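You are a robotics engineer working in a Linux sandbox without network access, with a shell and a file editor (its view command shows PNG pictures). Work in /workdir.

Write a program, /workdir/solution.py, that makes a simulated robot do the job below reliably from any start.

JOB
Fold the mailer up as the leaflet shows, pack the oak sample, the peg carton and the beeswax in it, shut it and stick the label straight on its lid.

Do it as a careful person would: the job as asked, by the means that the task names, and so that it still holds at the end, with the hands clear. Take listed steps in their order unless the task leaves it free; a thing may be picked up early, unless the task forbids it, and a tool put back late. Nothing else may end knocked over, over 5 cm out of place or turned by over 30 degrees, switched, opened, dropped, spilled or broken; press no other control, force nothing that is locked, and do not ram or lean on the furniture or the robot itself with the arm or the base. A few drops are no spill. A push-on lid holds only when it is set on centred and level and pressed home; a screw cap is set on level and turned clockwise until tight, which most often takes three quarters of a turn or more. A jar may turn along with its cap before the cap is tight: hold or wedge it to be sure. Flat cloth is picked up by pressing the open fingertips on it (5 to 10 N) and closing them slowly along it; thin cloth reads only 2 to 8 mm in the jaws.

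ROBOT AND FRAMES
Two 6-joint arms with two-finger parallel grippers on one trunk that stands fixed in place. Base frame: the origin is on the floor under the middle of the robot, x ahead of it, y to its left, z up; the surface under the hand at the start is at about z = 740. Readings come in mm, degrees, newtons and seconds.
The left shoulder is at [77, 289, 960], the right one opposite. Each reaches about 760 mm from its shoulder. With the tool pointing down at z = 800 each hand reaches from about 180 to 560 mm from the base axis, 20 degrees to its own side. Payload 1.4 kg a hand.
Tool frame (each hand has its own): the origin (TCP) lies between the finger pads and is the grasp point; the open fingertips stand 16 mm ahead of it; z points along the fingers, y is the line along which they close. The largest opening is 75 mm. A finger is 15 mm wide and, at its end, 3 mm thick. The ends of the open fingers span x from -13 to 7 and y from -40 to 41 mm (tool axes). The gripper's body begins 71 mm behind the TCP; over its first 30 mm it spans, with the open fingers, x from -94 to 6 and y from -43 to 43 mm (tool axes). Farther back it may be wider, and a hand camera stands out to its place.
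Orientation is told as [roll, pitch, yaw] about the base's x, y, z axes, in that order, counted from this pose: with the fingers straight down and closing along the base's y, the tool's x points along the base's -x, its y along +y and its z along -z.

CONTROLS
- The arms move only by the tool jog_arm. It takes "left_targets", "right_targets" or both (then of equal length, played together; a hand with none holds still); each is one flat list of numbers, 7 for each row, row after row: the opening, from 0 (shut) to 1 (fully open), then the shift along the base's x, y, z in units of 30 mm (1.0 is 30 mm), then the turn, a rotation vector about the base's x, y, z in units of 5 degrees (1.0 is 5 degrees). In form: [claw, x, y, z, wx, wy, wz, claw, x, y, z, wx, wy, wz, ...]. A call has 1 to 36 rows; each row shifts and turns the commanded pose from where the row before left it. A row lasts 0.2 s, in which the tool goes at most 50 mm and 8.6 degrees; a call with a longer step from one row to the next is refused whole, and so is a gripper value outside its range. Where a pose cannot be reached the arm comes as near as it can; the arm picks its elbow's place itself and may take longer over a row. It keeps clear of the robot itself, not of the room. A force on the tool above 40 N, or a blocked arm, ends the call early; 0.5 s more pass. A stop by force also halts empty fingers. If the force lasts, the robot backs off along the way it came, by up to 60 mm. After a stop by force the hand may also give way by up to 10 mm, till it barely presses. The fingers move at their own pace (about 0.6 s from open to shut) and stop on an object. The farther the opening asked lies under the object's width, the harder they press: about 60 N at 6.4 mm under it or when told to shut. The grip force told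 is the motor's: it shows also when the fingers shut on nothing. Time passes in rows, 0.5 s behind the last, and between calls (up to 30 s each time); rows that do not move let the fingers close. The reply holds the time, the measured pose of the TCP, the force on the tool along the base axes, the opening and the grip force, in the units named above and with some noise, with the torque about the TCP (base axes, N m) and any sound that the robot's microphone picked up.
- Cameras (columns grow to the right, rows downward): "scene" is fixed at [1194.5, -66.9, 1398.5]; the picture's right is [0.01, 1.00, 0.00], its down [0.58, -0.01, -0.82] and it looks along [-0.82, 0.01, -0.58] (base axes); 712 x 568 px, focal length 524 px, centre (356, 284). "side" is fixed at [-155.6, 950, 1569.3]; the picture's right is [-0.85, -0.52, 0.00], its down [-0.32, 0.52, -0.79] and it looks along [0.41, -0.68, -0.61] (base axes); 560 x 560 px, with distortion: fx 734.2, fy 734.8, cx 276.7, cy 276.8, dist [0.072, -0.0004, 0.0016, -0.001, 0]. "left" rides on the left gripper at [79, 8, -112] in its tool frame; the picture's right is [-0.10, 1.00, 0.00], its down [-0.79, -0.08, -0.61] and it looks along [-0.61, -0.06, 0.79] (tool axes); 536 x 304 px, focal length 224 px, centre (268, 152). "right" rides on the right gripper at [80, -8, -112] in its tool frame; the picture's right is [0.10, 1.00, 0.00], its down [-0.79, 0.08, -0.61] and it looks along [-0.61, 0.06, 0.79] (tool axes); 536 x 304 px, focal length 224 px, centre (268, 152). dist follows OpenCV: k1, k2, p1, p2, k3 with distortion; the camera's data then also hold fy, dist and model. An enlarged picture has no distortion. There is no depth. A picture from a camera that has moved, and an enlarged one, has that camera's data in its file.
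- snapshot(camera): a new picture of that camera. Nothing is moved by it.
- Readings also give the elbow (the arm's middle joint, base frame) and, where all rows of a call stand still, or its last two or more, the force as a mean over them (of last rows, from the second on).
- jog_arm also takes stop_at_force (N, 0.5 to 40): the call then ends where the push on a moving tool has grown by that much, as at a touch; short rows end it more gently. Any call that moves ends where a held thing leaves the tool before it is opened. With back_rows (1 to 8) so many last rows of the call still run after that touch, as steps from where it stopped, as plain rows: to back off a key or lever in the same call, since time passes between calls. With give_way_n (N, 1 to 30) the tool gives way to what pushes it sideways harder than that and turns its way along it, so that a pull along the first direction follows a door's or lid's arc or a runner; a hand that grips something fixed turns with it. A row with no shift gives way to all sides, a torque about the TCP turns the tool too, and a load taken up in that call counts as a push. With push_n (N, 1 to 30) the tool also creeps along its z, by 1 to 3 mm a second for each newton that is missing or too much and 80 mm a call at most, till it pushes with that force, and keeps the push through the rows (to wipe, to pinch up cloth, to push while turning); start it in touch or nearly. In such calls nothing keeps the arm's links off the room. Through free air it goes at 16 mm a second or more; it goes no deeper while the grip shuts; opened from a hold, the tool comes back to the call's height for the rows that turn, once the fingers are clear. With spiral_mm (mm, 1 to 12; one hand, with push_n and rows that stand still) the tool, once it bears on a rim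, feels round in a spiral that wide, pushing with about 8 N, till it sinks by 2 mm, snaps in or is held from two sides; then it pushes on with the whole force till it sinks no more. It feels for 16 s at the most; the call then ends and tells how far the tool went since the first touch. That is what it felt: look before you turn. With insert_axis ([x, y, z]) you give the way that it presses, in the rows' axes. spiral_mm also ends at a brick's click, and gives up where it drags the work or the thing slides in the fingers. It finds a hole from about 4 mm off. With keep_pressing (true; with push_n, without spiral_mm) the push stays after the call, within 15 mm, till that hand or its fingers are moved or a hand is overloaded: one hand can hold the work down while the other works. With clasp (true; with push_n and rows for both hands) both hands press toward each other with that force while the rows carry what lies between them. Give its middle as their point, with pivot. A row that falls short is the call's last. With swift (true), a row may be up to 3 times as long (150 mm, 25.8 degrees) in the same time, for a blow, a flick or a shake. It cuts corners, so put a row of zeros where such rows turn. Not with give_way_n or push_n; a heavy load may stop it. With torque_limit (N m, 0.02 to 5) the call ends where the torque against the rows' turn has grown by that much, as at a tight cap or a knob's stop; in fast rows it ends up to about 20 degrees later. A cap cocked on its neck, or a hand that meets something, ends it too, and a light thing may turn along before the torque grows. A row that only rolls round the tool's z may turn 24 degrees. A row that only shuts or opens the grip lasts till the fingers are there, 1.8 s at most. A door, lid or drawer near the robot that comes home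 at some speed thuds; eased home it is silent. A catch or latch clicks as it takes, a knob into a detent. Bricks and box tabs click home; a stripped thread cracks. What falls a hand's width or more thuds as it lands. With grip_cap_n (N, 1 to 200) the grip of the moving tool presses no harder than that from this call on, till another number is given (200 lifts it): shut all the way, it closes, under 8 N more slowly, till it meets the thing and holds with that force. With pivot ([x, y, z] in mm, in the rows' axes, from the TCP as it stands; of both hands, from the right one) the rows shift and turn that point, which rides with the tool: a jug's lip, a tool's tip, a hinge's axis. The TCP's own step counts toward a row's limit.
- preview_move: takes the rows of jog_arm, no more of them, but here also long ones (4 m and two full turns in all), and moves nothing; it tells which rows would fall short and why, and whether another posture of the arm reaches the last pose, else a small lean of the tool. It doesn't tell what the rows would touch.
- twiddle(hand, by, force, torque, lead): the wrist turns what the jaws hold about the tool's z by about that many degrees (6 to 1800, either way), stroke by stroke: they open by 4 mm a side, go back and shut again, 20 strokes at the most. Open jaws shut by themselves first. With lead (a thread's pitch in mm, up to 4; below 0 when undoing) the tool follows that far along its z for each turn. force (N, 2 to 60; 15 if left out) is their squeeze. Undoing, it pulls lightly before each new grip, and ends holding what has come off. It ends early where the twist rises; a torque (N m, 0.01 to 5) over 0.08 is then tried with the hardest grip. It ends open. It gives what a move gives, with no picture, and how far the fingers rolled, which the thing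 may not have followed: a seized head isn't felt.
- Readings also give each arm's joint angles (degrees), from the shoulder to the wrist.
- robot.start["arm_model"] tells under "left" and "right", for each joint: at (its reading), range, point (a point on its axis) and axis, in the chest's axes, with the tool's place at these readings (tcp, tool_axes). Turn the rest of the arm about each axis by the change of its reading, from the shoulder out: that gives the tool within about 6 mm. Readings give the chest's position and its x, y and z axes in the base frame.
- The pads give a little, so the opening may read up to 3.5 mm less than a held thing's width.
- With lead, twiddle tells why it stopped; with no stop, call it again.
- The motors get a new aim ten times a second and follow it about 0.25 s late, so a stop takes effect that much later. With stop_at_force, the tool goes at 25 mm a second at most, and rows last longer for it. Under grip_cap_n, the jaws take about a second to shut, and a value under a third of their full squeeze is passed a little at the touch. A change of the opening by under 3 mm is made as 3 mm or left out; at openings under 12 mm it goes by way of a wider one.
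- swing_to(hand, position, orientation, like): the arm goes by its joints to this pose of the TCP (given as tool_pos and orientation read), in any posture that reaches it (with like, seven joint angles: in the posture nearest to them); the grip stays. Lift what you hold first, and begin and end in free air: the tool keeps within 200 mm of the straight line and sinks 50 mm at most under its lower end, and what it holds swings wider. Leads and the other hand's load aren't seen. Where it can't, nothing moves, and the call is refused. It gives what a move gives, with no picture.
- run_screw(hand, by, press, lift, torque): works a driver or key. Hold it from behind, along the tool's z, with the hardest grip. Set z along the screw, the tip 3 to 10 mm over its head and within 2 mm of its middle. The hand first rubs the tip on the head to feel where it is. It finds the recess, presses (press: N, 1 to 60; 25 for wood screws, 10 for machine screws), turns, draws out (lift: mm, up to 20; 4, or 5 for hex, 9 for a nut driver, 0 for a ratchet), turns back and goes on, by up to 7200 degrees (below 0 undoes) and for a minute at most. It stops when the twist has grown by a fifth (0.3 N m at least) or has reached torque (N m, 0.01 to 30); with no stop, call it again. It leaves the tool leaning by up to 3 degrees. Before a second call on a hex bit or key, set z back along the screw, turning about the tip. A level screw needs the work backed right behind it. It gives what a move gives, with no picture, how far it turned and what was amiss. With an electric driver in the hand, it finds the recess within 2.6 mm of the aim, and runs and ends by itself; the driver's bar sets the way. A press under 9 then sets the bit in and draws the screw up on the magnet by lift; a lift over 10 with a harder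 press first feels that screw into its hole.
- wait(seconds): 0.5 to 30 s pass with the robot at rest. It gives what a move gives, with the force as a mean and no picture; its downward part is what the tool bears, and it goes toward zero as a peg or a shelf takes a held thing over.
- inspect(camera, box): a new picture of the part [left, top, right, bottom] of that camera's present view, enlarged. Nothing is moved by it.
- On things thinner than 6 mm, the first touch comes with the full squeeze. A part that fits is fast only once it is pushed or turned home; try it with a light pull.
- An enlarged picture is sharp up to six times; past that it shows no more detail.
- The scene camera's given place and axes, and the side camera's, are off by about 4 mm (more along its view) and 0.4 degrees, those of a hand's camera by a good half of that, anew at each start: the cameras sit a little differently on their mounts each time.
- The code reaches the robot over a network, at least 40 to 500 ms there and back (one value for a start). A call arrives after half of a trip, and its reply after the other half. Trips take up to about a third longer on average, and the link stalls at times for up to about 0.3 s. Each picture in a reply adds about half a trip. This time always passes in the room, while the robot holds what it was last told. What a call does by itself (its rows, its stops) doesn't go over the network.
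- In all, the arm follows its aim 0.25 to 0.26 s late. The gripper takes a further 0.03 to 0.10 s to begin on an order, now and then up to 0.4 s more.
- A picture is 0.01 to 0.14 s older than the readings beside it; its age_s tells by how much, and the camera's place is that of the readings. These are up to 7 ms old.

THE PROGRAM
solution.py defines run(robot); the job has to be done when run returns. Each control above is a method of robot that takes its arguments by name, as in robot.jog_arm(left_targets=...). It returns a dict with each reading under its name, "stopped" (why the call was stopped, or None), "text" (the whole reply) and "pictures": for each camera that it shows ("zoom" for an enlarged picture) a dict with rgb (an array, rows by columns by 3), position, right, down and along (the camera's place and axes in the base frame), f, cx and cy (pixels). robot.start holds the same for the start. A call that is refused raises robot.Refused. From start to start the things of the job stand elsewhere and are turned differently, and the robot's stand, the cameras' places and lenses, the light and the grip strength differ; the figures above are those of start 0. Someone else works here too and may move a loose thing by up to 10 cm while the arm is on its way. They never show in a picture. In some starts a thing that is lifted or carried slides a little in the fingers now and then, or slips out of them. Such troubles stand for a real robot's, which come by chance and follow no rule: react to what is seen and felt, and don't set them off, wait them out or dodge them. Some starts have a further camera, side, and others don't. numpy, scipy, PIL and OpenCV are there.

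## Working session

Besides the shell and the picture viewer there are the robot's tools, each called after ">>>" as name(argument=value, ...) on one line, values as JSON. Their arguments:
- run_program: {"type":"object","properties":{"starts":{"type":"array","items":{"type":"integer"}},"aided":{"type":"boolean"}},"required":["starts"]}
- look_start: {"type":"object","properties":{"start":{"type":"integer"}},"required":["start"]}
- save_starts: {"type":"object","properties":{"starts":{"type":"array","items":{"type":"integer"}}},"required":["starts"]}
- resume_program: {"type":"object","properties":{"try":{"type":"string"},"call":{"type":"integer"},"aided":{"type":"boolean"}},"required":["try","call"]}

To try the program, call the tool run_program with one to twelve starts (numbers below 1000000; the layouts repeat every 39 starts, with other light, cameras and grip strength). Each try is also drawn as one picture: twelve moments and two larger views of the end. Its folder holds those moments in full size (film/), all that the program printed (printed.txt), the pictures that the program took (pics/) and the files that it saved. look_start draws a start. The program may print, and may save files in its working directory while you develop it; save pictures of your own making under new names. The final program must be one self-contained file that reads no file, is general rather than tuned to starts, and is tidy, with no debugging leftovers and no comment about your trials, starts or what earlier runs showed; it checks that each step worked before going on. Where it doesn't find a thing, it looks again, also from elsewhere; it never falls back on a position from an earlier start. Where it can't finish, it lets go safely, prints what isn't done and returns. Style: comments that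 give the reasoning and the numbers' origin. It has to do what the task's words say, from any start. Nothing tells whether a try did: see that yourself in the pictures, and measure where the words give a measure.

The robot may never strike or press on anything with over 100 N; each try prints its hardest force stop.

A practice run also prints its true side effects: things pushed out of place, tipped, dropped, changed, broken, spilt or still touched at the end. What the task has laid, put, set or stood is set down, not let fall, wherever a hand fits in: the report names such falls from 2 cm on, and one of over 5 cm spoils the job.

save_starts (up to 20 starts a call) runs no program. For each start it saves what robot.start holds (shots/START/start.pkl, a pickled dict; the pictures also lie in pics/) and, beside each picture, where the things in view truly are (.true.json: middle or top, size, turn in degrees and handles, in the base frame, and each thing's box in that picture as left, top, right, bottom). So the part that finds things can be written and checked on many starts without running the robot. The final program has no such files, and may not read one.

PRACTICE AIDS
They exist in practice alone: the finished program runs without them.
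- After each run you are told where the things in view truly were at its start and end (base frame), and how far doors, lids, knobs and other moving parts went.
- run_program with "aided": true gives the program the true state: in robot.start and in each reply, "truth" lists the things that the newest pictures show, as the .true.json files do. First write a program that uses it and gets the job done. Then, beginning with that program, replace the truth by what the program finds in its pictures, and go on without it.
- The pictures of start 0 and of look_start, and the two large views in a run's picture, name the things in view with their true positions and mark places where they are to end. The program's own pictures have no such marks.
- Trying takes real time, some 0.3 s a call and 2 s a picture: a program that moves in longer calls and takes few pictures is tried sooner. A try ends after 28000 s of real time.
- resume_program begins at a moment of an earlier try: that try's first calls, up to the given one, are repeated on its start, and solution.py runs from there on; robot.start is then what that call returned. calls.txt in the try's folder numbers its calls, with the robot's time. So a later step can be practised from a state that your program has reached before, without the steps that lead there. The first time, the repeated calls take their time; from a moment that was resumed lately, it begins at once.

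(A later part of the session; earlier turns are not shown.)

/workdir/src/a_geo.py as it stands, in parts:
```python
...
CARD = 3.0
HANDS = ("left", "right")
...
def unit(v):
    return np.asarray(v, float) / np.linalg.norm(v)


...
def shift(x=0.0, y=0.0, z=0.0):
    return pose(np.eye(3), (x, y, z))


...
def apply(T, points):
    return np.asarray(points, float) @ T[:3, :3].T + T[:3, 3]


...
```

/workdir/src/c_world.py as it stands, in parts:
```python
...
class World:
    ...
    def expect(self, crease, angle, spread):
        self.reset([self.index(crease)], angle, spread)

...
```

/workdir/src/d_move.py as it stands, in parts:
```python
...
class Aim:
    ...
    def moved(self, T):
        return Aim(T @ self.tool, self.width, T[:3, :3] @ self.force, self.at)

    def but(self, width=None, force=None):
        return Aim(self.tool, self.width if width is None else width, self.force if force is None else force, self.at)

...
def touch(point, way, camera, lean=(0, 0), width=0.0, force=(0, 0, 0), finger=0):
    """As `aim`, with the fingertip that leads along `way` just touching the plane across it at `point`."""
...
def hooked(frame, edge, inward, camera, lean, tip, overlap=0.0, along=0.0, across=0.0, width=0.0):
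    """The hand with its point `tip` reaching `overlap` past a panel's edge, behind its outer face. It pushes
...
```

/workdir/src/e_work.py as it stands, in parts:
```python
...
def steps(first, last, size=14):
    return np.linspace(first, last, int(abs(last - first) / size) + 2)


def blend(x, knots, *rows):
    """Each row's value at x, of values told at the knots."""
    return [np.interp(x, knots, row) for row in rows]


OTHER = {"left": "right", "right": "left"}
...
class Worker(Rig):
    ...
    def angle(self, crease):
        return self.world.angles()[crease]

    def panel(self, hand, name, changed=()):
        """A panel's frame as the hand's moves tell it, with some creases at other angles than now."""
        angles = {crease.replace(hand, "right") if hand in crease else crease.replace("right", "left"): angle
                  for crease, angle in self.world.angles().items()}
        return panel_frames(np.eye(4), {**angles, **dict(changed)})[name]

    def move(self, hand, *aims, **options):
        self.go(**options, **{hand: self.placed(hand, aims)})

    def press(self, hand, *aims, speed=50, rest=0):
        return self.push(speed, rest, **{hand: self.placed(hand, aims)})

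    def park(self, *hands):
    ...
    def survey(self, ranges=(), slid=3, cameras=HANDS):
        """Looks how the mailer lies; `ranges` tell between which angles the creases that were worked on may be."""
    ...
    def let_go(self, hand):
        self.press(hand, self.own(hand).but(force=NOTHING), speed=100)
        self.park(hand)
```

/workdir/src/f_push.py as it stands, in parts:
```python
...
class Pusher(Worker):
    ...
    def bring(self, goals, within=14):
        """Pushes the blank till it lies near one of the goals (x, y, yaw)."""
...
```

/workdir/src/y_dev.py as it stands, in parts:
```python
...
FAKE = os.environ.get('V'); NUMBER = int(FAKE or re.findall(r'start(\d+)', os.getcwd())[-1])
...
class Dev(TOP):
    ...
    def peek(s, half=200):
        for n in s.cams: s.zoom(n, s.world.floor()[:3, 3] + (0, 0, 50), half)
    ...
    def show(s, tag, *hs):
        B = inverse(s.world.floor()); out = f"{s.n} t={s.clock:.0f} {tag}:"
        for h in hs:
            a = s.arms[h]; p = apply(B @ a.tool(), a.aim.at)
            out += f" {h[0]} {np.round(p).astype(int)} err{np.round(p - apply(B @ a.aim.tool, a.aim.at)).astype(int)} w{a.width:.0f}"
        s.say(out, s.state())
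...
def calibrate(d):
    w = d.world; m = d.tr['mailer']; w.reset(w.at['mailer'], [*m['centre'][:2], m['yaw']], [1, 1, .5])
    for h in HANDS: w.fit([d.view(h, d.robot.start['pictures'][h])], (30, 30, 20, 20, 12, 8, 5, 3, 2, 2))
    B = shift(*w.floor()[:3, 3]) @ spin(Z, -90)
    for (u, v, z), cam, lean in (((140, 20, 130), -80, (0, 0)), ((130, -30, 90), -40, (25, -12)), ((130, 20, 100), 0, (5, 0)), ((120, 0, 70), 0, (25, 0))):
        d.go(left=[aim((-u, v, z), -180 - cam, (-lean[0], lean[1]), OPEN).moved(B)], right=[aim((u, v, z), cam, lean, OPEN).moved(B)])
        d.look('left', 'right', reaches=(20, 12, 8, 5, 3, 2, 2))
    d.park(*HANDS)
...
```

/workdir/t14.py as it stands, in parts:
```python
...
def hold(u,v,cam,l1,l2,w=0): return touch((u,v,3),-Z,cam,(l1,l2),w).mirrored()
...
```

```bash
cd /workdir; cat plan.py t14.py fake.py lg.sh mk.sh dv.py tools.py; cat src/f_push.py
```

```text
"""Offline design aid: margins (joints, arm-arm, crossbar, card, table) of hand poses, and an optimiser over them."""
from body import *
S0=start(25); CH={h:Chain(S0,h) for h in HANDS}
SETS=[np.load(f'/workdir/tmp/spheres{k}.npy') for k in(1,2)]; SETS=[np.vstack([s,s[s[:,0]==1]+(1,0,0,0,0)]) for s in SETS]
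LN=['palm','finger','finger','w5','w4','fore']
def dot(a,b): return (a*b).sum(-1)
def nrm(a): return a/np.linalg.norm(a,axis=-1,keepdims=True)
def ik(hand,T,W):
    """joint angles, link frames"""
    s=1 if hand=='left' else -1; base=np.array([60.1,300*s,960.1]); zt=T[:,:3,2]; c5=T[:,:3,:3]@np.array([-44,0,-166.3])+T[:,:3,3]
    e=nrm((c5-base)*(1,1,0)); n=np.cross(Z,e); d=nrm(zt-dot(zt,n)[:,None]*n); p3=c5-74*d
    r=dot(p3-base,e)-20; z=p3[:,2]-base[2]; D=np.hypot(r,z); c=(D*D-264**2-252.2**2)/(2*264*252.2)
    el=np.degrees(np.arccos(np.clip(c,-1,1))); q2=np.degrees(np.arctan2(r,z)-np.arctan2(252.2*sin(el),264+252.2*cos(el))); q3=el+13.76-np.maximum(c-1,0)*600
    q4=(np.degrees(np.arctan2(dot(d,e),d[:,2]))-q2-el-13.76+180)%360-180; q5=np.degrees(np.arccos(-s*dot(zt,n))); a4=-s*np.cross(n,d)
    x0=np.cross(n,d); q6=np.degrees(np.arctan2(dot(np.cross(x0,T[:,:3,0]),zt),dot(x0,T[:,:3,0])))*-s
    q=np.c_[-s*np.degrees(np.arctan2(e[:,1],e[:,0])),q2,q3,q4,q5,q6]
    elbow=base+e*(20+264*sin(q2))[:,None]+Z*(264*cos(q2))[:,None]; f=nrm(p3-elbow); c5=T[:,:3,:3]@np.array([-44,0,-164])+T[:,:3,3]
    L=np.tile(np.eye(4),(len(T),6,1,1)); L[:,:3]=T[:,None]; L[:,2,:,1]*=-1; L[:,1:3,:3,3]+=L[:,1:3,:3,1]*W[:,None,None]/2
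    for k,cols in((3,(a4,np.cross(zt,a4),zt,c5)),(4,(a4,n,np.cross(a4,n),c5)),(5,(f,n,np.cross(f,n),p3))): L[:,k,:3]=np.stack(cols,-1)
    return q,L
def on(L,s): T=L[:,s[:,0].astype(int)]; return np.einsum('nkij,kj->nki',T[...,:3,:3],s[:,1:4])+T[...,:3,3]
def thin(P,step): return P[np.unique(np.round(P/step),axis=0,return_index=True)[1]]
def cloud(hand):
    s=1 if hand=='left' else -1; F=np.vstack([thin(FINGER[FINGER[:,2]>-12],6),thin(FINGER[FINGER[:,2]<=-12],11)])
    rows=[(0,*p,0) for p in np.vstack([thin(PALM,18),thin(CAMS[hand],14)])]+[(k,*p,0) for k in(1,2) for p in F]
    rows+=[(4,s*-x,0,0,33) for x in(-70,-35,0,35,70)]+[(4,0,0,s*z,33) for z in(35,74)]+[(5,-x,0,10,40) for x in range(0,250,40)]
    return np.array(rows,float)
CLOUD={h:cloud(h) for h in HANDS}
SDF=np.array([cv2.distanceTransform((OWNER!=k+1).astype(np.uint8),cv2.DIST_L2,5) for k in range(len(PANELS))],np.float32); PN=list(PANELS)
def card(P,frames):
    B=np.linalg.inv(np.array(list(frames.values()))); p=P@B[:,:3,:3].transpose(0,2,1)+B[:,None,:3,3]; ij=np.clip(p[...,:2]+320.5,0,639)
    side=SDF[np.arange(len(B))[:,None],ij[...,1].astype(int),ij[...,0].astype(int)]+np.abs(p[...,:2]+320.5-ij).sum(-1)
    d=np.hypot(side,p[...,2]-1.5)-1.5; return d.min(0),d.argmin(0)
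def margins(states,box=(385,0,-90),free=14,boxes=(),B=None):
    """states: (dict hand->Aim in the mailer frame, angles). Returns name -> (score, value, info); 1 is enough."""
    B=shift(box[0],box[1],TABLE)@spin(Z,box[2]) if B is None else B; out={}; Ls={}
    def note(k,need,v,info):
        sc=v/need; i=np.unravel_index(sc.argmin(),sc.shape); out[k]=(sc[i],v[i],f'#{i[0]} {info(*i)}')
    fr=[panel_frames(B,a) for _,a in states]
    for h in states[0][0]:
        T=B@np.array([s[h].tool for s,_ in states]); q,L=ik(h,T,np.array([s[h].width for s,_ in states],float)); Ls[h]=L; lim=CH[h].limits.copy(); lim[2,0]=22
        note(h[0]+' joint',8,np.minimum(q-lim[:,0],lim[:,1]-q),lambda i,j:f'j{j+1}={q[i,j]:.0f}')
        s=np.vstack(SETS); p=on(L,s)
        note(h[0]+' bar',28,np.linalg.norm(np.maximum(np.maximum((-60,-430,800)-p,p-(150,430,865)),0),axis=2)-s[:,4],lambda i,j:LN[int(s[j,0])])
        C=CLOUD[h]; P=on(L,C); up=np.where(C[:,0]<3,16.3-C[:,3],220); k=up>free; P,up,C=P[:,k],up[k],C[k]; need=np.minimum(up*.13,14)
        ds,pn=map(np.array,zip(*[card(P[i],fr[i]) for i in range(len(P))]))
        note(h[0]+' card',need,ds-C[:,4],lambda i,j:f'{LN[int(C[j,0])]}{C[j,1:4].round()} {PN[pn[i,j]]}')
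        note(h[0]+' table',need*1.5,P[...,2]-TABLE-C[:,4],lambda i,j:f'{LN[int(C[j,0])]}{C[j,1:4].round()}')
        for n,(lo,hi) in enumerate(boxes):
            note(h[0]+f' thing{n}',need,np.linalg.norm(np.maximum(np.maximum(lo-P,P-hi),0),axis=2)-C[:,4],lambda i,j:f'{LN[int(C[j,0])]}{C[j,1:4].round()}')
    if len(Ls)==2:
        G=[]
        for s in SETS:
            a,b=on(Ls['left'],s)-B[:3,3],on(Ls['right'],s)-B[:3,3]
            G.append((np.sqrt(np.maximum(dot(a,a)[:,:,None]+dot(b,b)[:,None]-2*a@b.transpose(0,2,1),0))-s[:,4][:,None]-s[:,4]).reshape(len(a),-1))
        n=len(s); note('gap',35,(G[0].min(1)+G[1].min(1))/2,lambda i:f'{LN[int(s[G[1][i].argmin()//n,0])]}-{LN[int(s[G[1][i].argmin()%n,0])]}')
    return out
def report(m,below=1.3): return '; '.join(f'{k} {v:.0f} ({sc:.1f}) {i}' for k,(sc,v,i) in sorted(m.items(),key=lambda x:x[1][0]) if sc<below) or 'clear'
def opt(fn,seed=0,n=900,boxes=((385,0,-90),),kw={},**P):
    """P: name=(low, liked, high)."""
    rng=np.random.default_rng(seed); lo,x0,hi=np.array(list(P.values()),float).T; span=np.maximum(hi-lo,1e-9)
    def cost(x):
        st=fn(**dict(zip(P,x))); return sum(sum(max(0,1.25-v[0])**2 for v in margins(st,b,**kw).values()) for b in boxes)/len(boxes)+.15*(((x-x0)/span)**2).sum()
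    pop=[x0]+[lo+span*rng.random(len(lo)) for _ in range(n//6)]; c=[cost(x) for x in pop]; k=np.argsort(c)[:12]; pop=np.array(pop)[k]; c=np.array(c)[k]
    for it in range(n*5//6):
        i=it%12; a,b=rng.choice(12,2,replace=False); x=np.clip(pop[i]+.6*(pop[c.argmin()]-pop[i])+.6*(pop[a]-pop[b])+span*rng.normal(0,.02,len(lo)),lo,hi); v=cost(x)
        if v<c[i]: pop[i],c[i]=x,v
    x=dict(zip(P,pop[c.argmin()].round())); print(f'cost {c.min():.2f}',' '.join(f'{k}={v:.0f}' for k,v in x.items()))
    for b in boxes: print('  ',b,report(margins(fn(**x),b,**kw)))
    return x
if __name__=='__main__':
    import caps
    for h in HANDS:
        q=CH[h].at+(5,20,-10,-20,25,40); T=CH[h].forward(q)[0]; q2,L=ik(h,T[None],np.array([40.])); print(q,q2,np.abs(L[0]-caps.links(CH[h],q,40)).max((1,2)),len(CLOUD[h]))
        print(on(L,CLOUD[h])[0,-14:-7].round(),CH[h].forward(q)[1][3],arm_points(CH[h],q,40,h)['wrist'].mean(0))
from plan import *
import sys,plan
BX=[(395,-30,-90),(395,70,-90)]
EARS={f'{s} {w} ear':92 for s in('left','right') for w in('front','back')}
def F(an,n): return panel_frames(np.eye(4),an)[n]
def hold(u,v,cam,l1,l2,w=0): return touch((u,v,3),-Z,cam,(l1,l2),w).mirrored()
def on_ear(an,wall,cam,lu,lv,w=0,finger=0):
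    s=1 if wall=='back' else -1; fr=F(an,f'right {wall} ear')
    return touch(apply(fr,(114,s*124.2,1.5)),-s*fr[:3,1],cam,(lu,lv),w,finger=finger)
which=sys.argv[1]
for key,s,wall in(('a',1,'back'),('b',-1,'front')):
  if key in which:
    def f(hu,hv,hc,hl,hl2):
        st=[]
        for a in (0,60,120,176):
            an={**EARS,f'right {wall} ear':a}
            if wall=='back': an['left front ear']=an['right front ear']=0
            st.append((dict(left=hold(hu,s*hv,hc,hl,hl2),right=hooked(F(an,f'right {wall} ear'),(144,s*88),-X,-90,(np.interp(a,(10,60),(8,27)),0),(0,-16,16.3),np.interp(a,(35,70),(0,10)),width=32)),an))
        return st
    opt(f,n=250,boxes=BX,kw=dict(free=22),hu=(20,60,80),hv=(10,45,56),hc=(-10,0,10),hl=(5,25,40),hl2=(-15,0,10))
if 'c' in which:  # first creasing, front
    def f(hu,hv,hl,hl2,c0,u0,v0,c1,u1,v1):
        st=[]
        for a in (0,45,91):
            g=lambda *x:np.interp(a,(0,91),x); an={**EARS,'front':a}
            st.append((dict(left=hold(hu,hv,-90,hl,hl2,0),right=on_ear(an,'front',g(c0,c1),g(u0,u1),g(v0,v1))),an))
        return st
    opt(f,n=400,boxes=BX,kw=dict(free=14),hu=(10,20,80),hv=(-20,0,45),hl=(10,25,40),hl2=(-15,0,10),c0=(-20,0,20),u0=(10,14,24),v0=(-15,-8,0),c1=(-20,0,20),u1=(10,14,24),v1=(-10,0,10))
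if 'd' in which:  # back
    def f(hu,hv,hl,hl2,c0,u0,v0,c1,u1,v1):
        st=[]
        for a in (0,45,91):
            g=lambda *x:np.interp(a,(0,91),x); an={**EARS,'front':46,'back':a}
            st.append((dict(left=hold(hu,hv,-90,hl,hl2,0),right=on_ear(an,'back',g(c0,c1),g(u0,u1),g(v0,v1))),an))
        return st
    opt(f,n=400,boxes=BX,kw=dict(free=14),hu=(10,20,80),hv=(-30,0,30),hl=(10,25,40),hl2=(-15,0,10),c0=(-20,0,20),u0=(10,14,24),v0=(-5,6,15),c1=(-20,0,20),u1=(10,14,24),v1=(-30,-15,0))
if 'e' in which:  # lid bend, then catch
    def f(rc,ru,rv,pu,pv,c,lu,lv0,lv1,cu,cc):
        st=[]
        for a in (0,-25,-52):
            an={**EARS,'front':46,'back':91,'lid':a}; fr=F(an,'lid')
            st.append((dict(right=on_ear(an,'back',rc,ru,rv),left=touch(apply(fr,(pu,pv,3)),-fr[:3,2],c,(lu,np.interp(a,(-52,0),(lv1,lv0)))).mirrored()),an))
        for a in (46,70,91):
            an={**EARS,'front':a,'back':91,'lid':-24}
            st.append((dict(right=on_ear(an,'back',rc,ru,rv),left=on_ear(an,'front',cc,cu,-6*(a<91),65.5,1).mirrored()),an))
        return st
    opt(f,n=500,boxes=BX,kw=dict(free=14),rc=(-25,0,25),ru=(-5,0,25),rv=(-30,-15,0),pu=(20,60,76),pv=(200,230,238),c=(-90,0,20),lu=(0,15,40),lv0=(-45,-25,-10),lv1=(-45,-15,0),cu=(0,0,25),cc=(-1,0,1))
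if 'r' in which:  # roll
    def f(cu,v,c,u0,u1,u2,lv0,lv1,lv2):
        st=[]
        for e,lu,lv,w,r in ((0,u0,lv0,75,52),(45,(u0+u1)/2,(lv0+lv1)/2,75,52),(90,u1,lv1,75,55),(135,(u1+u2)/2,(lv1+lv2)/2,42,48),(180,u2,lv2,10,42)):
            an={**EARS,'front':91,'back':91,'lid':-24,'right outer':90,'right top':min(e,90),'right inner':max(e-90,0)}; fr=F(an,'right inner')
            st.append((dict(left=on_ear(an,'front',0,cu,0,65.5,1).mirrored(),right=touch(apply(fr,(169.2+r,v,0)),fr[:3,2],c,(lu,lv),w,finger=1)),an))
        return st
    opt(f,n=500,boxes=BX,kw=dict(free=50),cu=(0,0,25),v=(-25,0,10),c=(-91,-90,-89),u0=(5,20,35),u1=(12,20,35),u2=(-1,0,1),lv0=(-35,-10,0),lv1=(-35,-15,0),lv2=(-40,-20,0))
"""Dry run: a kinematic stand-in for the robot, to catch errors and joint limits."""
import sys,os
from tools import start,truth
import plan
g={}; exec(compile(open('/workdir/solution.py').read(),'solution.py','exec'),g); globals().update(g)
class Fake:
    class Refused(Exception): pass
    def __init__(s,i):
        s.start=start(i); s.start['truth']=list(truth(i).values()); s.r=dict(s.start); s.ch={h:Chain(s.start,h) for h in HANDS}
        s.q={h:s.ch[h].at for h in HANDS}; s.t=0
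        s.T={h:pose(Rotation.from_euler('xyz',s.r[h+'_orientation'],degrees=True).as_matrix()@np.diag([-1.,1,-1]),s.r[h+'_tool_pos']) for h in HANDS}
    def jog_arm(s,**k):
        txt='clock'; R={h:np.reshape(k[h+'_targets'],(-1,7)) for h in HANDS if h+'_targets' in k}; N=len(next(iter(R.values()))); assert N<=36 and all(len(r)==N for r in R.values())
        worst={}; states=[]
        def note(key,val,info): 
            if val<worst.get(key,(1e9,))[0]: worst[key]=(val,info)
        for i in range(N):
            for h,rows in R.items():
                r=rows[i]; assert 0<=r[0]<=1 and np.linalg.norm(r[1:4])*30<=50 and np.linalg.norm(r[4:])*5<=8.6
                s.T[h]=nudge(np.r_[r[1:4]*30,r[4:]*5],s.T[h][:3,3])@s.T[h]
                s.q[h],m=s.ch[h].solve(s.T[h],s.q[h]); mg=np.abs(s.q[h][:,None]-s.ch[h].limits).min(1)-m
                if s.q[h][2]<14: mg[2]=min(mg[2],s.q[h][2]-9)
                note(h+' joint',mg.min(),f'j{mg.argmin()+1} {s.q[h].round()}'); s.r[h+'_width']=max(r[0]*75,0)
            states.append(({h:Aim(inverse(Fake.d.world.floor())@s.T[h],s.r[h+'_width']) for h in HANDS},Fake.d.world.angles()))
        for h in R:
            s.r[h+'_tool_pos']=s.T[h][:3,3]; s.r[h+'_orientation']=Rotation.from_matrix(s.T[h][:3,:3]@np.diag([-1.,1,-1])).as_euler('xyz',degrees=True)
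            s.r[h+'_joint angles']=np.insert(s.q[h],2,0)
        for key,(v,info) in worst.items():
            if v<{'joint':5,'gap':25,'bar':20,'table':5}[key.split()[-1]]: txt+=f'\nLIMIT {key} {v:.0f} {info}'
        m=plan.margins(states,B=Fake.d.world.floor(),free=22); m={k:v for k,v in m.items() if 'joint' not in k and (k[0] in [h[0] for h in R] or k=='gap') and not (('card' in k or 'table' in k) and (Fake.pushing or v[0]>.6))}
        if plan.report(m,.75)!='clear': txt+='\nLIMIT '+plan.report(m,.75)
        s.t+=N*.2+.8
        return dict(s.r,text=txt,clock=s.t,stopped=None)
    def wait(s,seconds): s.t+=seconds; return dict(s.r,text='clock',clock=s.t,stopped=None)
    def snapshot(s,camera): return dict(pictures={camera:s.start['pictures'][camera]})
    def inspect(s,camera,box): return dict(pictures={'zoom':s.start['pictures'][camera]})
_i,_p=Dev.__init__,Rig.push; Fake.pushing=False
def init(s,r): Fake.d=s; _i(s,r)
def push(s,*a,**k): Fake.pushing=True; r=_p(s,*a,**k); Fake.pushing=False; return r
Dev.__init__,Rig.push=init,push
World.fit=lambda s,*a,**k:(100,100)
World.search=lambda s,*a,**k:None
Arm.learn=lambda s:s.lead.fill(0)
find_mount=g['find_mount']=lambda v,h:(nominal_mount(h),1)
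os.makedirs('/workdir/tmp/fake',exist_ok=True); os.chdir('/workdir/tmp/fake')
for i in sys.argv[1:]:
    open('log.txt','w').close(); t=time.time(); run(Fake(int(i))); L=open('log.txt').read().split('\n')
    print('start',i,'cpu',round(time.time()-t,1),([''] + [l for l in L if ' t=' in l])[-1][:30])
    for k,l in enumerate(L):
        if 'LIMIT' in l: print(l[:230].replace('LIMIT ',''),'<',next((m.split(':')[0] for m in L[k:] if ' t=' in m),''))
#!/bin/bash
# short view of a run's log
for d in /workdir/runs/$1_*; do echo "== $(basename $d)"; sed -E 's/ +/ /g; s/\[ /[/g; s/\.0([],])/\1/g' $d/log.txt | cut -c1-${2:-220}; grep -A30 Traceback $d/printed.txt | tail -3 | cut -c1-250; done
#!/bin/bash
# usage: mk.sh [experiment file] -> solution.py
cd /workdir; cat src/[a-y]_*.py ${1:-src/z_exp.py} > solution.py; python3 -m py_compile solution.py
import sys,pickle,glob,json,time
from PIL import Image
for f in sorted(glob.glob('/workdir/src/[a-x]_*.py')): exec(compile(open(f).read(),f,'exec'))
np.set_printoptions(precision=2,suppress=True,linewidth=200)
from tools import truth,start
def draw(w,v,reach=2,k=1.5):
    e,J,m,f=w.misses(v,reach)
    im=cv2.resize(v.rgb.clip(0,255).astype(np.uint8),None,fx=k,fy=k,interpolation=cv2.INTER_CUBIC)
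    for p,ok,b,mm in zip(e.pixels,f,e.bare,m):
        cv2.circle(im,tuple(np.round(((p+.5)*k-.5)*8).astype(int)),10,((0,255,0) if b else (0,255,255)) if ok and abs(mm)<1.2 else (255,0,0),-1,cv2.LINE_AA,3)
    return im
def sheet(ims,cols,name='/workdir/tmp/m.png'):
    h=max(i.shape[0] for i in ims); w=max(i.shape[1] for i in ims)
    S=np.zeros((h*(-(-len(ims)//cols)),w*cols,3),np.uint8)
    for k,i in enumerate(ims): S[k//cols*h:k//cols*h+i.shape[0],k%cols*w:k%cols*w+i.shape[1]]=i
    Image.fromarray(S).save(name)
import numpy as np, json, cv2, glob, pickle
from PIL import Image
def load(path):
    c=json.load(open(path.replace('.png','.json')))
    for k in('position','right','down','along'): c[k]=np.array(c[k],float)
    c['rgb']=np.array(Image.open(path).convert('RGB')); return c
def proj(c,P):
    d=np.asarray(P,float)-c['position']; z=d@c['along']
    return np.stack([c['cx']+c['f']*(d@c['right'])/z, c['cy']+c['f']*(d@c['down'])/z],-1)
def truth(i):
    d={}
    for f in glob.glob(f'/workdir/shots/{i}/pics/*.true.json'):
        for t in json.load(open(f))['things']: d[t['name']]=t
    return d
def start(i): return pickle.load(open(f'/workdir/shots/{i}/start.pkl','rb'))


# ---------------------------------------------------------------- pushing the blank to where it can be worked on
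# Places on the table are complex numbers here (x + iy); a lie is the blank's place and its turn, of length 1.

SIDE = {"left": 1, "right": -1}
# Where the blank's friction acts and its radius of gyration, from the area of its panels.
FRICTION_MIDDLE, FRICTION_RADIUS = 50j, 165.0
# Edges that a fingertip can push on, with their inward normals; the last three rise with the lid.
PUSH_SITES = [(236, -1), (207 + 54j, -1j), (207 - 54j, 1j), (45 - 127.5j, 1j), (144 - 86j, -1),
              (144 + 86j, -1), (141 + 197j, -1), (131 + 117.5j, -0.47 - 0.88j)]
RUN_UP = 19.0


def flat(points):
    return np.asarray(points)[..., 0] + 1j * np.asarray(points)[..., 1]


def bearing(z):
    return np.degrees(np.angle(z))


def heading(degrees):
    return np.exp(1j * np.radians(degrees))


def pushed(site, force, travel):
    """The blank's shift and turn, in its own frame, while a fingertip that sticks at `site` travels so far."""
    rate = (np.conj(site - FRICTION_MIDDLE) * force).imag / FRICTION_RADIUS ** 2 + 1e-9
    turn = np.exp(1j * rate * travel / np.abs(force + 1j * rate * (site - FRICTION_MIDDLE)))
    return (force - 1j * rate * FRICTION_MIDDLE) * (turn - 1) / (1j * rate), turn


def apart(place, turn, goals):
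    """How far each lie is from the nearest of the goals."""
    middles = [p + r * FRICTION_MIDDLE for p, r in ((place, turn), goals)]
    return np.hypot(np.abs(middles[0][..., None] - middles[1]),
                    FRICTION_RADIUS * np.angle(turn[..., None] / goals[1])).min(-1)


class Room:
    """How far each place on the table is from the nearest of some outlines, each widened by its own margin."""

    def __init__(self, outlines):
        self.distance = np.full((300, 500), 999, np.float32)
        for outline, margin in outlines:
            free = np.ones((300, 500), np.uint8)
            cv2.fillPoly(free, [np.round(np.c_[outline.imag / 4 + 250, outline.real / 4]).astype(np.int32)], 0)
            signed = cv2.distanceTransform(free, cv2.DIST_L2, 5) - cv2.distanceTransform(1 - free, cv2.DIST_L2, 5)
            self.distance = np.minimum(self.distance, 4 * signed - margin)

    def __call__(self, z):
        return self.distance[np.clip(z.real / 4 + 0.5, 0, 299).astype(int), np.clip(z.imag / 4 + 250.5, 0, 499).astype(int)]


class Pusher(Worker):
    def lie(self):
        x, y, yaw = self.world.x[self.world.at["mailer"]]
        return np.array([x + 1j * y]), np.array([heading(yaw)])

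    def footprint(self):
        """Points on the blank's outline, seen from above, that are low enough to meet the feeder."""
        frames = np.array(list(panel_frames(np.eye(4), self.world.angles()).values()))[EDGE_PANEL]
        points = (np.einsum("nij,nj->ni", frames[:, :3, :3], EDGE_POINT) + frames[:, :3, 3])[EDGE_CUT]
        return flat(points[points[:, 2] < 85][::7])

    def reach(self, hand, z):
        """By how many mm an upright hand's place on the table is within its reach and clear of the crossbar."""
        distance = np.abs(z - flat(self.arms[hand].chain.points[0]))
        return np.min([505 - distance, distance - 215, z.real - 232, SIDE[hand] * z.imag + 90], 0)

    def next_push(self, goals, within):
        """The first push of the shortest series that a beam search finds toward one of the goals."""
        sites = PUSH_SITES[:5] if self.angle("back") > 5 else PUSH_SITES
        sites = sites + [(-np.conj(site), -np.conj(normal)) for site, normal in sites]
        pushes = np.array([(site, normal, normal * heading(slant), travel) for site, normal in sites
                           for slant in (-18, 0, 18) for travel in (10, 18, 28, 40, 54, 70, 88, 108)])
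        site, normal, force, travel = pushes.T
        for_blank, for_hand = Room(self.outlines(8, 12)), Room(self.outlines(32, 65))
        outline = self.footprint()
        place, turn = self.lie()
        # What is too near already may stay so, but get no nearer.
        least = min(for_blank(place + turn * outline).min() - 1, 0)
        first, best = None, (np.inf, None)
        for depth in range(7):
            p, r = place[:, None], turn[:, None]
            lies = [(p + r * step, r * spun) for step, spun in (pushed(site, force, travel.real * k) for k in (0.5, 1))]
            tips = np.array([p + r * (site - RUN_UP * normal)] + [p2 + r2 * (site - 7 * normal) for p2, r2 in lies])
            fine = (np.max([self.reach(hand, tips).min(0) for hand in HANDS], 0) > 0) & (for_hand(tips).min(0) > 0)
            parent, action = np.nonzero(fine & (lies[1][0].real > 255))
            fine = np.min([for_blank(p2[parent, action, None] + r2[parent, action, None] * outline).min(1)
                           for p2, r2 in lies], 0) >= least
            parent, action = parent[fine], action[fine]
            if len(parent) == 0:
                break
            place, turn = (part[parent, action] for part in lies[1])
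            left = apart(place, turn, goals)
            # Of series that end alike, the one whose first push gains most is the least hurt by a surprise.
            first = np.c_[action, left] if first is None else first[parent]
            cost = np.maximum(left, 0.7 * within) + 0.12 * first[:, 1]
            order = np.argsort(cost)
            if cost[order[0]] + 0.7 * within * depth < best[0]:
                best = cost[order[0]] + 0.7 * within * depth, int(first[order[0], 0])
            if left[order[0]] < 0.7 * within:
                break
            cells = np.round(np.c_[place.real, place.imag, np.angle(turn) * FRICTION_RADIUS][order] / 14)
            kept = order[np.sort(np.unique(cells, axis=0, return_index=True)[1])[:120]]
            place, turn, first = place[kept], turn[kept], first[kept]
        if best[1] is None:
            raise Hindered("no edge of the blank can be pushed")
        return pushes[best[1]]

    def push_blank(self, site, normal, force, travel):
        (place,), (turn,) = self.lie()
        step, spun = pushed(site, force, np.linspace(0, travel.real, 5))
        tips = place + turn * np.r_[site - RUN_UP * normal, step + spun * (site - 7 * normal)]
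        hand = max(HANDS, key=lambda hand: self.reach(hand, tips).min())
        # The camera points outward, as far as the wrist turns; the 4 degrees of lean keep the tip from riding up.
        arm_bearing = SIDE[hand] * bearing(tips.mean() - flat(self.arms[hand].chain.points[0]))
        camera, lean = SIDE[hand] * max(90, arm_bearing + 80), 4 * turn * normal
        ways = np.gradient(tips) / np.abs(np.gradient(tips))
        path = [touch((tip.real, tip.imag, TABLE), -Z, camera, (lean.real, lean.imag), 0,
                      (2.5 * way.real, 2.5 * way.imag, -2)) for tip, way in zip(tips, ways)]
        start = path[0].but(force=NOTHING)
        self.stand_by(OTHER[hand])
        self.go(**{hand: [start.moved(shift(z=95)), start.moved(shift(z=5))]}, within=2.5)
        self.push(50, 1, **{hand: [start.but(force=-3 * Z)]})
        self.push(60, 1, **{hand: path[1:]})
        back = path[-1].but(force=NOTHING).moved(shift(-6 * ways[-1].real, -6 * ways[-1].imag, 3))
        self.go(**{hand: [back, back.moved(shift(z=110))]})
        place, turn = place + turn * step[-1], turn * spun[-1]
        self.world.reset(self.world.at["mailer"], (place.real, place.imag, bearing(turn)), (3, 3, 1))
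        self.say(f'push {hand} {site} {force:.1f} {travel.real} -> {place:.0f} {bearing(turn):.0f}')
        self.survey((), 12 + travel.real / 3, (hand, "scene"))

    def bring(self, goals, within=14):
        """Pushes the blank till it lies near one of the goals (x, y, yaw)."""
        goals = flat(goals), heading(np.array(goals)[:, 2])
        for _ in range(24):
            if apart(*self.lie(), goals)[0] < within:
                return
            self.push_blank(*self.next_push(goals, within))
        raise Hindered("the blank could not be pushed to a place where it can be folded")

    def stand_by(self, *hands):
        """Takes hands up and out to their own sides."""
        paths = {}
        for hand in hands:
            now, aside = self.arms[hand].aim.but(force=NOTHING), aim((330, 290 * SIDE[hand], 880), 120 * SIDE[hand], width=OPEN)
            if np.abs(between(now.tool, aside.tool)).max() > 1:
                paths[hand] = [now.moved(shift(z=max(860 - now.tool[2, 3], 0))), aside]
        if paths:
            self.go(**paths)
```

```bash
cd /workdir; ls runs | tail -20; ls runs/003_start4/pics | head -40; ./lg.sh 031 200 | head -120
```

```text
021_start64
022_start15
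022_start29
023_start6
023_start63
024_start15
024_start37
024_start6
025_start15
025_start54
026_start15
026_start54
027_start28
027_start7
028_start7
029_start7
030_start28
030_start7
031_start28
031_start7
000_left.json
000_left.png
000_right.json
000_right.png
000_scene.json
000_scene.png
000_side.json
000_side.png
001_zoom.json
001_zoom.png
002_zoom.json
002_zoom.png
003_zoom.json
003_zoom.png
004_zoom.json
004_zoom.png
005_zoom.json
005_zoom.png
006_zoom.json
006_zoom.png
007_zoom.json
007_zoom.png
008_zoom.json
008_zoom.png
009_zoom.json
009_zoom.png
010_zoom.json
010_zoom.png
011_zoom.json
011_zoom.png
012_zoom.json
012_zoom.png
013_zoom.json
013_zoom.png
014_zoom.json
014_zoom.png
== 031_start28
== cal done at call 14 t=13
push right (207-54j) -0.3+1.0j 70.0 -> 377-0j -85
 look 21 521/633 [365.7 -7. -87.5] | M=366,-7,742,-88,0 
push left (-144+86j) 1.0+0.3j 40.0 -> 375-32j -93
 look 28 514/630 [373.9 -31.1 -94. ] | M=374,-32,742,-94,0 
push right (207-54j) -0.3+1.0j 40.0 -> 391-31j -88
 look 35 472/593 [395.4 -28.8 -86.3] | M=396,-30,742,-86,0 
== place done at call 37 t=46
 look 45 242/290 [395.5 -29.4 -86.3] | M=396,-29,742,-86,0 
47 t=61 edge: r [141 86 1] err[-3 -2 1] w32 M=396,-29,742,-86,0 
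48 t=62 20: r [139 86 12] err[-3 -2 -6] w32 M=396,-29,742,-86,0 rbe=11
50 t=67 top: r [48 86 4] err[2 -2 -4] w32 M=396,-29,741,-86,0 rbe=3
 look 54 403/452 [396.1 -29.9 -86.3] rbe=3 | M=396,-29,742,-86,0 
 look 60 264/280 [396.4 -30.3 -86.3] rbe=3 | M=396,-29,742,-86,0 rbe=3
62 t=83 edge: r [141 89 1] err[-2 1 1] w32 M=396,-29,742,-86,0 rbe=3
63 t=84 20: r [136 89 16] err[-3 1 -2] w32 M=396,-29,742,-86,0 rbe=19
65 t=89 top: r [49 88 8] err[3 0 1] w32 M=396,-29,741,-86,0 rbe=172
 look 69 421/467 [396.3 -29.8 -86.4] rbe=94 | M=396,-29,742,-86,0 
== rbe done at call 72 t=101
 look 80 233/268 [396.8 -29.3 -86.3] rbe=93 | M=396,-30,742,-86,0 rbe=80
82 t=117 edge: l [-142 82 2] err[2 -6 2] w32 M=396,-30,742,-86,0 rbe=80
83 t=118 20: l [-140 82 15] err[2 -6 -3] w32 M=396,-29,742,-87,0 lbe=12 rbe=80
85 t=123 top: l [-49 87 5] err[-3 -1 -2] w32 M=396,-29,742,-87,0 rbe=80 lbe=4
 look 89 373/450 [396.4 -29.7 -86.4] rbe=93 lbe=4 | M=396,-29,742,-87,0 rbe=80
 look 95 240/266 [396.8 -29.3 -86.4] rbe=93 lbe=4 | M=396,-29,742,-87,0 lbe=4 rbe=80
97 t=139 edge: l [-142 90 1] err[2 2 1] w32 M=396,-29,742,-87,0 lbe=4 rbe=80
98 t=140 20: l [-138 90 14] err[2 2 -3] w32 M=396,-29,742,-87,0 lbe=17 rbe=80
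100 t=145 top: l [-49 92 9] err[-3 4 2] w32 M=396,-29,742,-87,0 lbe=172 rbe=80
 look 104 375/468 [396.7 -29.1 -86.5] rbe=93 lbe=94 | M=396,-29,742,-87,0 rbe=80
== lbe done at call 107 t=158
111 t=167 pinched: r [88 93 30] err[-2 -1 0] w2 M=396,-29,742,-87,0 rbe=90
112 t=170 lifted: r [87 -1 146] err[-3 1 0] w2 M=368,-31,792,-87,58 rbe=89 fw=58
113 t=173 lowered: r [88 88 50] err[-2 0 -1] w2 M=396,-29,749,-87,7 rbe=90 fw=7
 look 120 572/713 [402. -30.8 -83.8] fr=16 rbe=96 lbe=95 | M=402,-31,742,-84,0 lbe=94 rbe=90
== start done at call 121 t=184
125 t=196 pressed: r [38 -18 26] err[2 -13 14] w0 M=413,-31,741,-81,0 fw=140 rfe=-6 lfe=-6 rbe=90
 look 129 99/446 [403.6 -30.3 -83.2] fr=84 rbe=97 lbe=95 | M=413,-31,742,-81,0 lbe=94 rbe=90
== front done at call 130 t=202
132 t=209 pressed: r [51 -58 38] err[3 -9 1] w0 M=413,-31,742,-81,0 rfe=166 fw=50 lbe=94 rbe=90
 look 136 257/495 [411.8 -31.2 -81. ] fr=58 rfe=61 rbe=97 lbe=95 | M=413,-31,742,-81,0 rfe=86 lbe=94 rbe=90
== rfe done at call 139 t=219
 142 ["left hand out of reach, approached as far as the arm can: row 12 (row 12: the arm would meet the robot's body; short by 16.0 mm and 0.0 degrees)"]
    raise Hindered(reply["stopped"] or "a pose was out of reach")
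<run_path>.Hindered: a pose was out of reach

== 031_start7
== cal done at call 14 t=11
push left (-207-54j) 0.3+1.0j 40.0 -> 383-20j -93
 look 21 440/635 [385.8 -24.7 -95.7] | M=387,-25,742,-96,0 
push right (144+86j) -1.0+0.3j 40.0 -> 397-0j -90
 look 28 460/678 [396.7 4.3 -88.1] | M=397,4,742,-88,0 
== place done at call 30 t=32
 look 38 234/270 [397.6 4.8 -88.1] | M=397,5,742,-88,0 
40 t=46 edge: r [142 86 5] err[-2 -2 5] w32 M=397,5,742,-88,0 rbe=3
41 t=48 20: r [140 86 14] err[-2 -2 -3] w32 M=397,5,742,-88,0 rbe=13
43 t=52 top: r [47 89 4] err[1 1 -3] w32 M=397,5,741,-88,0 rbe=4
 look 47 406/453 [397.4 5.3 -88.1] rbe=4 | M=397,5,742,-88,0 
 look 53 254/269 [397.9 4.7 -88.1] rbe=4 | M=397,5,741,-88,0 rbe=5
55 t=67 edge: r [141 92 2] err[-2 4 2] w32 M=397,5,741,-88,0 rbe=4
56 t=68 20: r [137 90 15] err[-2 2 -3] w32 M=397,5,741,-88,0 rbe=19
58 t=73 top: r [47 88 10] err[1 0 2] w31 M=397,5,741,-88,0 rbe=172
 look 62 433/473 [397.9 4.7 -88.1] rbe=91 | M=397,5,742,-88,0 
== rbe done at call 65 t=84
 look 72 228/262 [397.5 4.8 -88.1] rbe=92 | M=397,5,742,-88,0 rbe=81
74 t=98 edge: l [-142 86 3] err[2 -2 3] w32 M=397,5,742,-88,0 rbe=81
75 t=99 20: l [-140 86 14] err[2 -2 -4] w32 M=397,5,742,-88,0 lbe=11 rbe=81
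77 t=104 top: l [-49 88 5] err[-3 0 -3] w32 M=397,5,742,-88,0 rbe=81
 look 81 393/448 [397.2 4.3 -88. ] rbe=92 | M=397,5,742,-88,0 rbe=81
 look 87 238/265 [397.6 4.8 -88.1] rbe=92 | M=397,5,742,-88,0 rbe=81
89 t=119 edge: l [-143 90 2] err[1 2 2] w32 M=397,5,742,-88,0 rbe=81
90 t=120 20: l [-139 90 16] err[2 2 -2] w32 M=397,5,742,-88,0 lbe=14 rbe=81
92 t=125 top: l [-49 88 5] err[-2 0 -3] w32 M=397,5,742,-88,0 rbe=81 lbe=3
 look 96 405/451 [397.4 5. -88. ] rbe=92 lbe=3 | M=397,5,742,-88,0 rbe=81
 look 99 240/259 [397.7 5.1 -88. ] rbe=92 lbe=3 | M=397,5,742,-88,0 lbe=3 rbe=81
101 t=137 edge: l [-141 88 3] err[2 0 3] w32 M=397,5,742,-88,0 lbe=4 rbe=81
102 t=138 20: l [-138 88 15] err[2 0 -2] w32 M=397,5,742,-88,0 lbe=16 rbe=81
104 t=143 top: l [-49 88 9] err[-2 0 2] w32 M=397,5,742,-88,0 lbe=172 rbe=81
 look 108 401/454 [397.4 4.5 -88. ] rbe=92 lbe=93 | M=397,5,742,-88,0 rbe=81
== lbe done at call 111 t=155
115 t=164 pinched: r [88 94 30] err[-2 0 0] w2 M=397,5,741,-88,0 rbe=90
116 t=167 lifted: r [90 -1 147] err[0 1 0] w2 M=369,4,792,-88,58 rbe=90 fw=58
117 t=169 lowered: r [89 88 53] err[-1 -1 2] w2 M=396,5,751,-88,9 rbe=90 fw=9
 look 124 647/732 [398. 3.2 -87. ] fr=18 rbe=97 lbe=93 | M=398,3,742,-87,0 lbe=92
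== start done at call 125 t=181
129 t=192 pressed: r [36 -18 29] err[0 -12 17] w0 M=407,3,741,-85,0 fw=141 rfe=-7 lfe=-7 rbe=90
 look 133 322/486 [406.3 3.1 -84.7] fr=74 rbe=97 lbe=93 | M=407,3,742,-85,0 lbe=92
== front done at call 134 t=198
136 t=204 pressed: r [52 -66 38] err[4 -10 0] w0 M=407,3,742,-85,0 rfe=161 fw=51 lbe=92 rbe=90
 look 140 333/494 [407. 3.4 -84.6] fr=58 rfe=56 rbe=97 lbe=94 | M=407,3,742,-85,0 rfe=83 lbe=92
== rfe done at call 143 t=213
 146 ["left hand out of reach, approached as far as the arm can: row 12 (row 12: the arm would meet the robot's body; short by 10.0 mm and 0.0 degrees)"]
    raise Hindered(reply["stopped"] or "a pose was out of reach")
<run_path>.Hindered: a pose was out of reach
```

View /workdir/runs/031_start7/film.png

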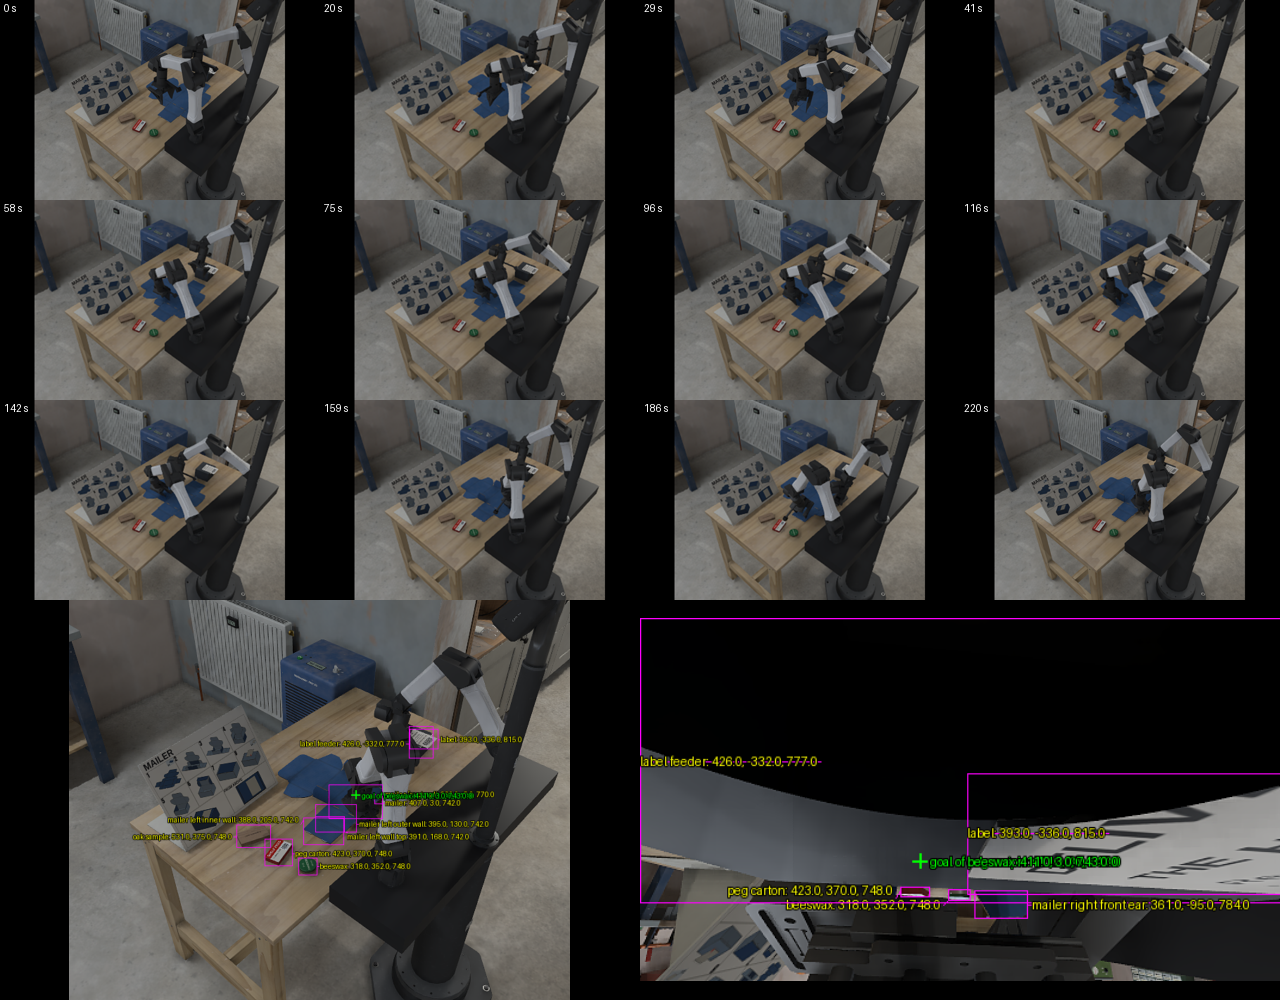

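```bash
cd /workdir; cp src/g_fold.py old/g_fold_032.py; cat > src/g_fold.py <<'EOF'


# ---------------------------------------------------------------- folding

TOWARD = {"back": 1, "front": -1}


class Folder(Pusher):
    N, DOWN, PADLEAN = 3.5, 3, 8

    def pad(self, hand, crease, edge, angle, along=0.0, across=0.0, overlap=0.0):
        """The outer finger's pad on the cut edge of an ear or side flap; from 35 degrees on it slips down behind it."""
        frame = self.panel(hand, "right " + crease, {"right " + crease: angle})
        overlap = max(overlap, np.interp(angle, (35, 70), (0, 10)))
        lean = np.interp(angle, (10, 60), (self.PADLEAN, 27))
        return hooked(frame, edge, -X, -90, (lean, 0), (0, -16, 16.3), overlap, along, across, 32)

    def turn_up(self, hand, crease, edge, top, across):
        """Turns a flat ear or side flap up to `top` degrees. The pad bears on its edge, so that friction carries it."""
        def pad(*how, **more):
            return self.pad(hand, crease, edge, *how, **more)

        rest = self.angle(f"{hand} {crease}")
        gap = max(apply(pad(rest).tool, pad(rest).at)[2], 0)
        overlap = min(gap, 10)
        clear = pad(rest, overlap=overlap).moved(shift(-0.5 + overlap / 2)).but(40)
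        self.move(hand, clear.moved(shift(z=105)), clear.moved(shift(z=5)), within=1)
        self.survey((), 1)
        down = -self.DOWN * Z * (gap < 10)
        self.press(hand, clear.but(force=down), speed=30, rest=1)
        self.press(hand, pad(rest, overlap=overlap).but(force=down / 3 - self.N * X), speed=30, rest=1); self.show("edge", hand)
        path = [pad(a, np.interp(a, (30, 75), (self.N, 0)), across, overlap) for a in steps(rest, top, 10)[1:]]
        self.press(hand, *path[:2], speed=50); self.show("20", hand)
        self.press(hand, *path[2:], speed=70)

    def fold_ear(self, hand, wall):
        s, crease = TOWARD[wall], wall + " ear"
        self.hold(OTHER[hand], *{"back": ((70, 37), 0, (30, -2)), "front": ((76, -39), 0, (33, 2))}[wall])
        for _ in range(4):
            self.turn_up(hand, crease, (144, s * 88), 174, 1.2)
            self.press(hand, self.pad(hand, crease, (144, s * 88), 174, 0, 4), rest=1); self.show("top", hand)
            back = [self.pad(hand, crease, (144, s * 88), a) for a in steps(174, 82, 25)]
            self.press(hand, *back, back[-1].moved(shift(15)), speed=170)
            self.park(hand)
            self.survey({f"{hand} {crease}": (0, 100)})
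            if self.angle(f"{hand} {crease}") > 84:
                break
        self.let_go(OTHER[hand])

    def on_ear(self, hand, wall, angle, camera, lean, press=0.0, turn=0.0, width=0.0, finger=0):
        """A fingertip on the top edge of an ear; it pushes toward the wall's crease (`press`) and round it (`turn`)."""
        s = TOWARD[wall]
        frame = self.panel(hand, f"right {wall} ear", {wall: angle})
        point = apply(frame, (114, s * 124.2, CARD / 2))
        radius = unit((point - (0, s * 59, CARD / 2)) * (0, 1, 1))
        return touch(point, -s * frame[:3, 1], camera, lean, width, turn * np.cross(s * X, radius) - press * radius, finger)

    def raising(self, hand, wall, angle, load=1.0):
        camera, *lean = blend(angle, (0, 91), *{"front": ((0, 0), (14, 14), (-7, 2)), "back": ((4, 4), (16, 24), (2, -24))}[wall])
        return self.on_ear(hand, wall, angle, camera, lean, 6 * load, {"front": 3.3, "back": 4.3}[wall] * load)

    def come_to(self, hand, wall):
        near = self.raising(hand, wall, self.angle(wall), 0).moved(shift(y=TOWARD[wall] * 8))
        self.move(hand, near.moved(shift(z=85)), near, within=1.5)

    def crease_front(self, hand):
        self.hold(OTHER[hand], (33, 9), -90, (21, -3), force=25)
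        self.come_to(hand, "front"); self.show("near", hand)
        for a, b in ((0, 30), (30, 60), (60, 91)):
            self.press(hand, *[self.raising(hand, "front", x) for x in steps(a, b, 10)], speed=50); self.show(f"front {b}", hand)
        self.press(hand, self.on_ear(hand, "front", 91, 0, (14, 2), 8, 5), rest=1); self.show("up", hand)
        self.press(hand, *[self.raising(hand, "front", x, np.interp(x, (40, 91), (0, 0.6))) for x in steps(91, 40)], speed=100)
        self.park(hand)
        self.survey({"front": (0, 90)}, 6)

    def raise_back(self, hand):
        self.come_to(hand, "back"); self.show("near", hand)
        for a, b in ((0, 30), (30, 62)):
            self.press(hand, *[self.raising(hand, "back", x) for x in steps(a, b, 10)], speed=50); self.show(f"back {b}", hand)
        self.let_go(OTHER[hand]); self.show("let go", hand)
        self.press(hand, *[self.raising(hand, "back", x) for x in steps(62, 91, 10)], speed=50)
        self.press(hand, self.raising(hand, "back", 91).but(force=-25 * Z), rest=1); self.show("up", hand)
        self.survey({"back": (60, 95)}, 6)

    def bend_lid_back(self, hand):
        def pushing(angle, force):
            frame = self.panel(hand, "lid", {"lid": angle})
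            return touch(apply(frame, (69, 226, CARD)), -frame[:3, 2], -15, (20, np.interp(angle, (-52, 0), (-15, -32))), 0, -force * frame[:3, 2])

        near = pushing(0, 0).moved(shift(y=-20))
        self.move(hand, near.moved(shift(60, -20, 0)), near)
        self.press(hand, *[pushing(a, 2) for a in steps(0, -55)], speed=80, rest=1); self.show("bent", hand)
        self.press(hand, *[pushing(a, 0) for a in steps(-55, -10)], near, near.moved(shift(60, -20, 0)), speed=170)
        self.park(hand)
        self.survey({"lid": (-50, 5)}, 4)
EOF
cat > src/z_exp.py <<'EOF'
def stages(d):
    def fake(**k):
        if FAKE:
            for c, a in k.items(): d.world.expect(c.replace('_', ' '), a, 1)
    def ear(h, w): fake(**{f'{h}_{w}_ear': 92}) if FAKE else None; d.fold_ear(h, w)
    return [('cal', lambda: calibrate(d)),
            ('place', lambda: (d.bring([(395, y, -90) for y in range(-30, 31, 10)]), d.park(*HANDS))),
            ('rbe', lambda: ear('right', 'back')),
            ('lbe', lambda: ear('left', 'back')),
            ('rfe', lambda: ear('right', 'front')),
            ('lfe', lambda: ear('left', 'front')),
            ('front', lambda: (d.crease_front('right'), fake(front=46))),
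            ('back', lambda: (d.raise_back('right'), fake(back=91), d.peek())),
            ('lid', lambda: (d.bend_lid_back('left'), fake(lid=-24), d.peek())),
            ]
EOF
./mk.sh; V=7 python3 fake.py 7
```

```text
start 7 cpu 3.6 116 t=168 bent: l [-72 138 128
```

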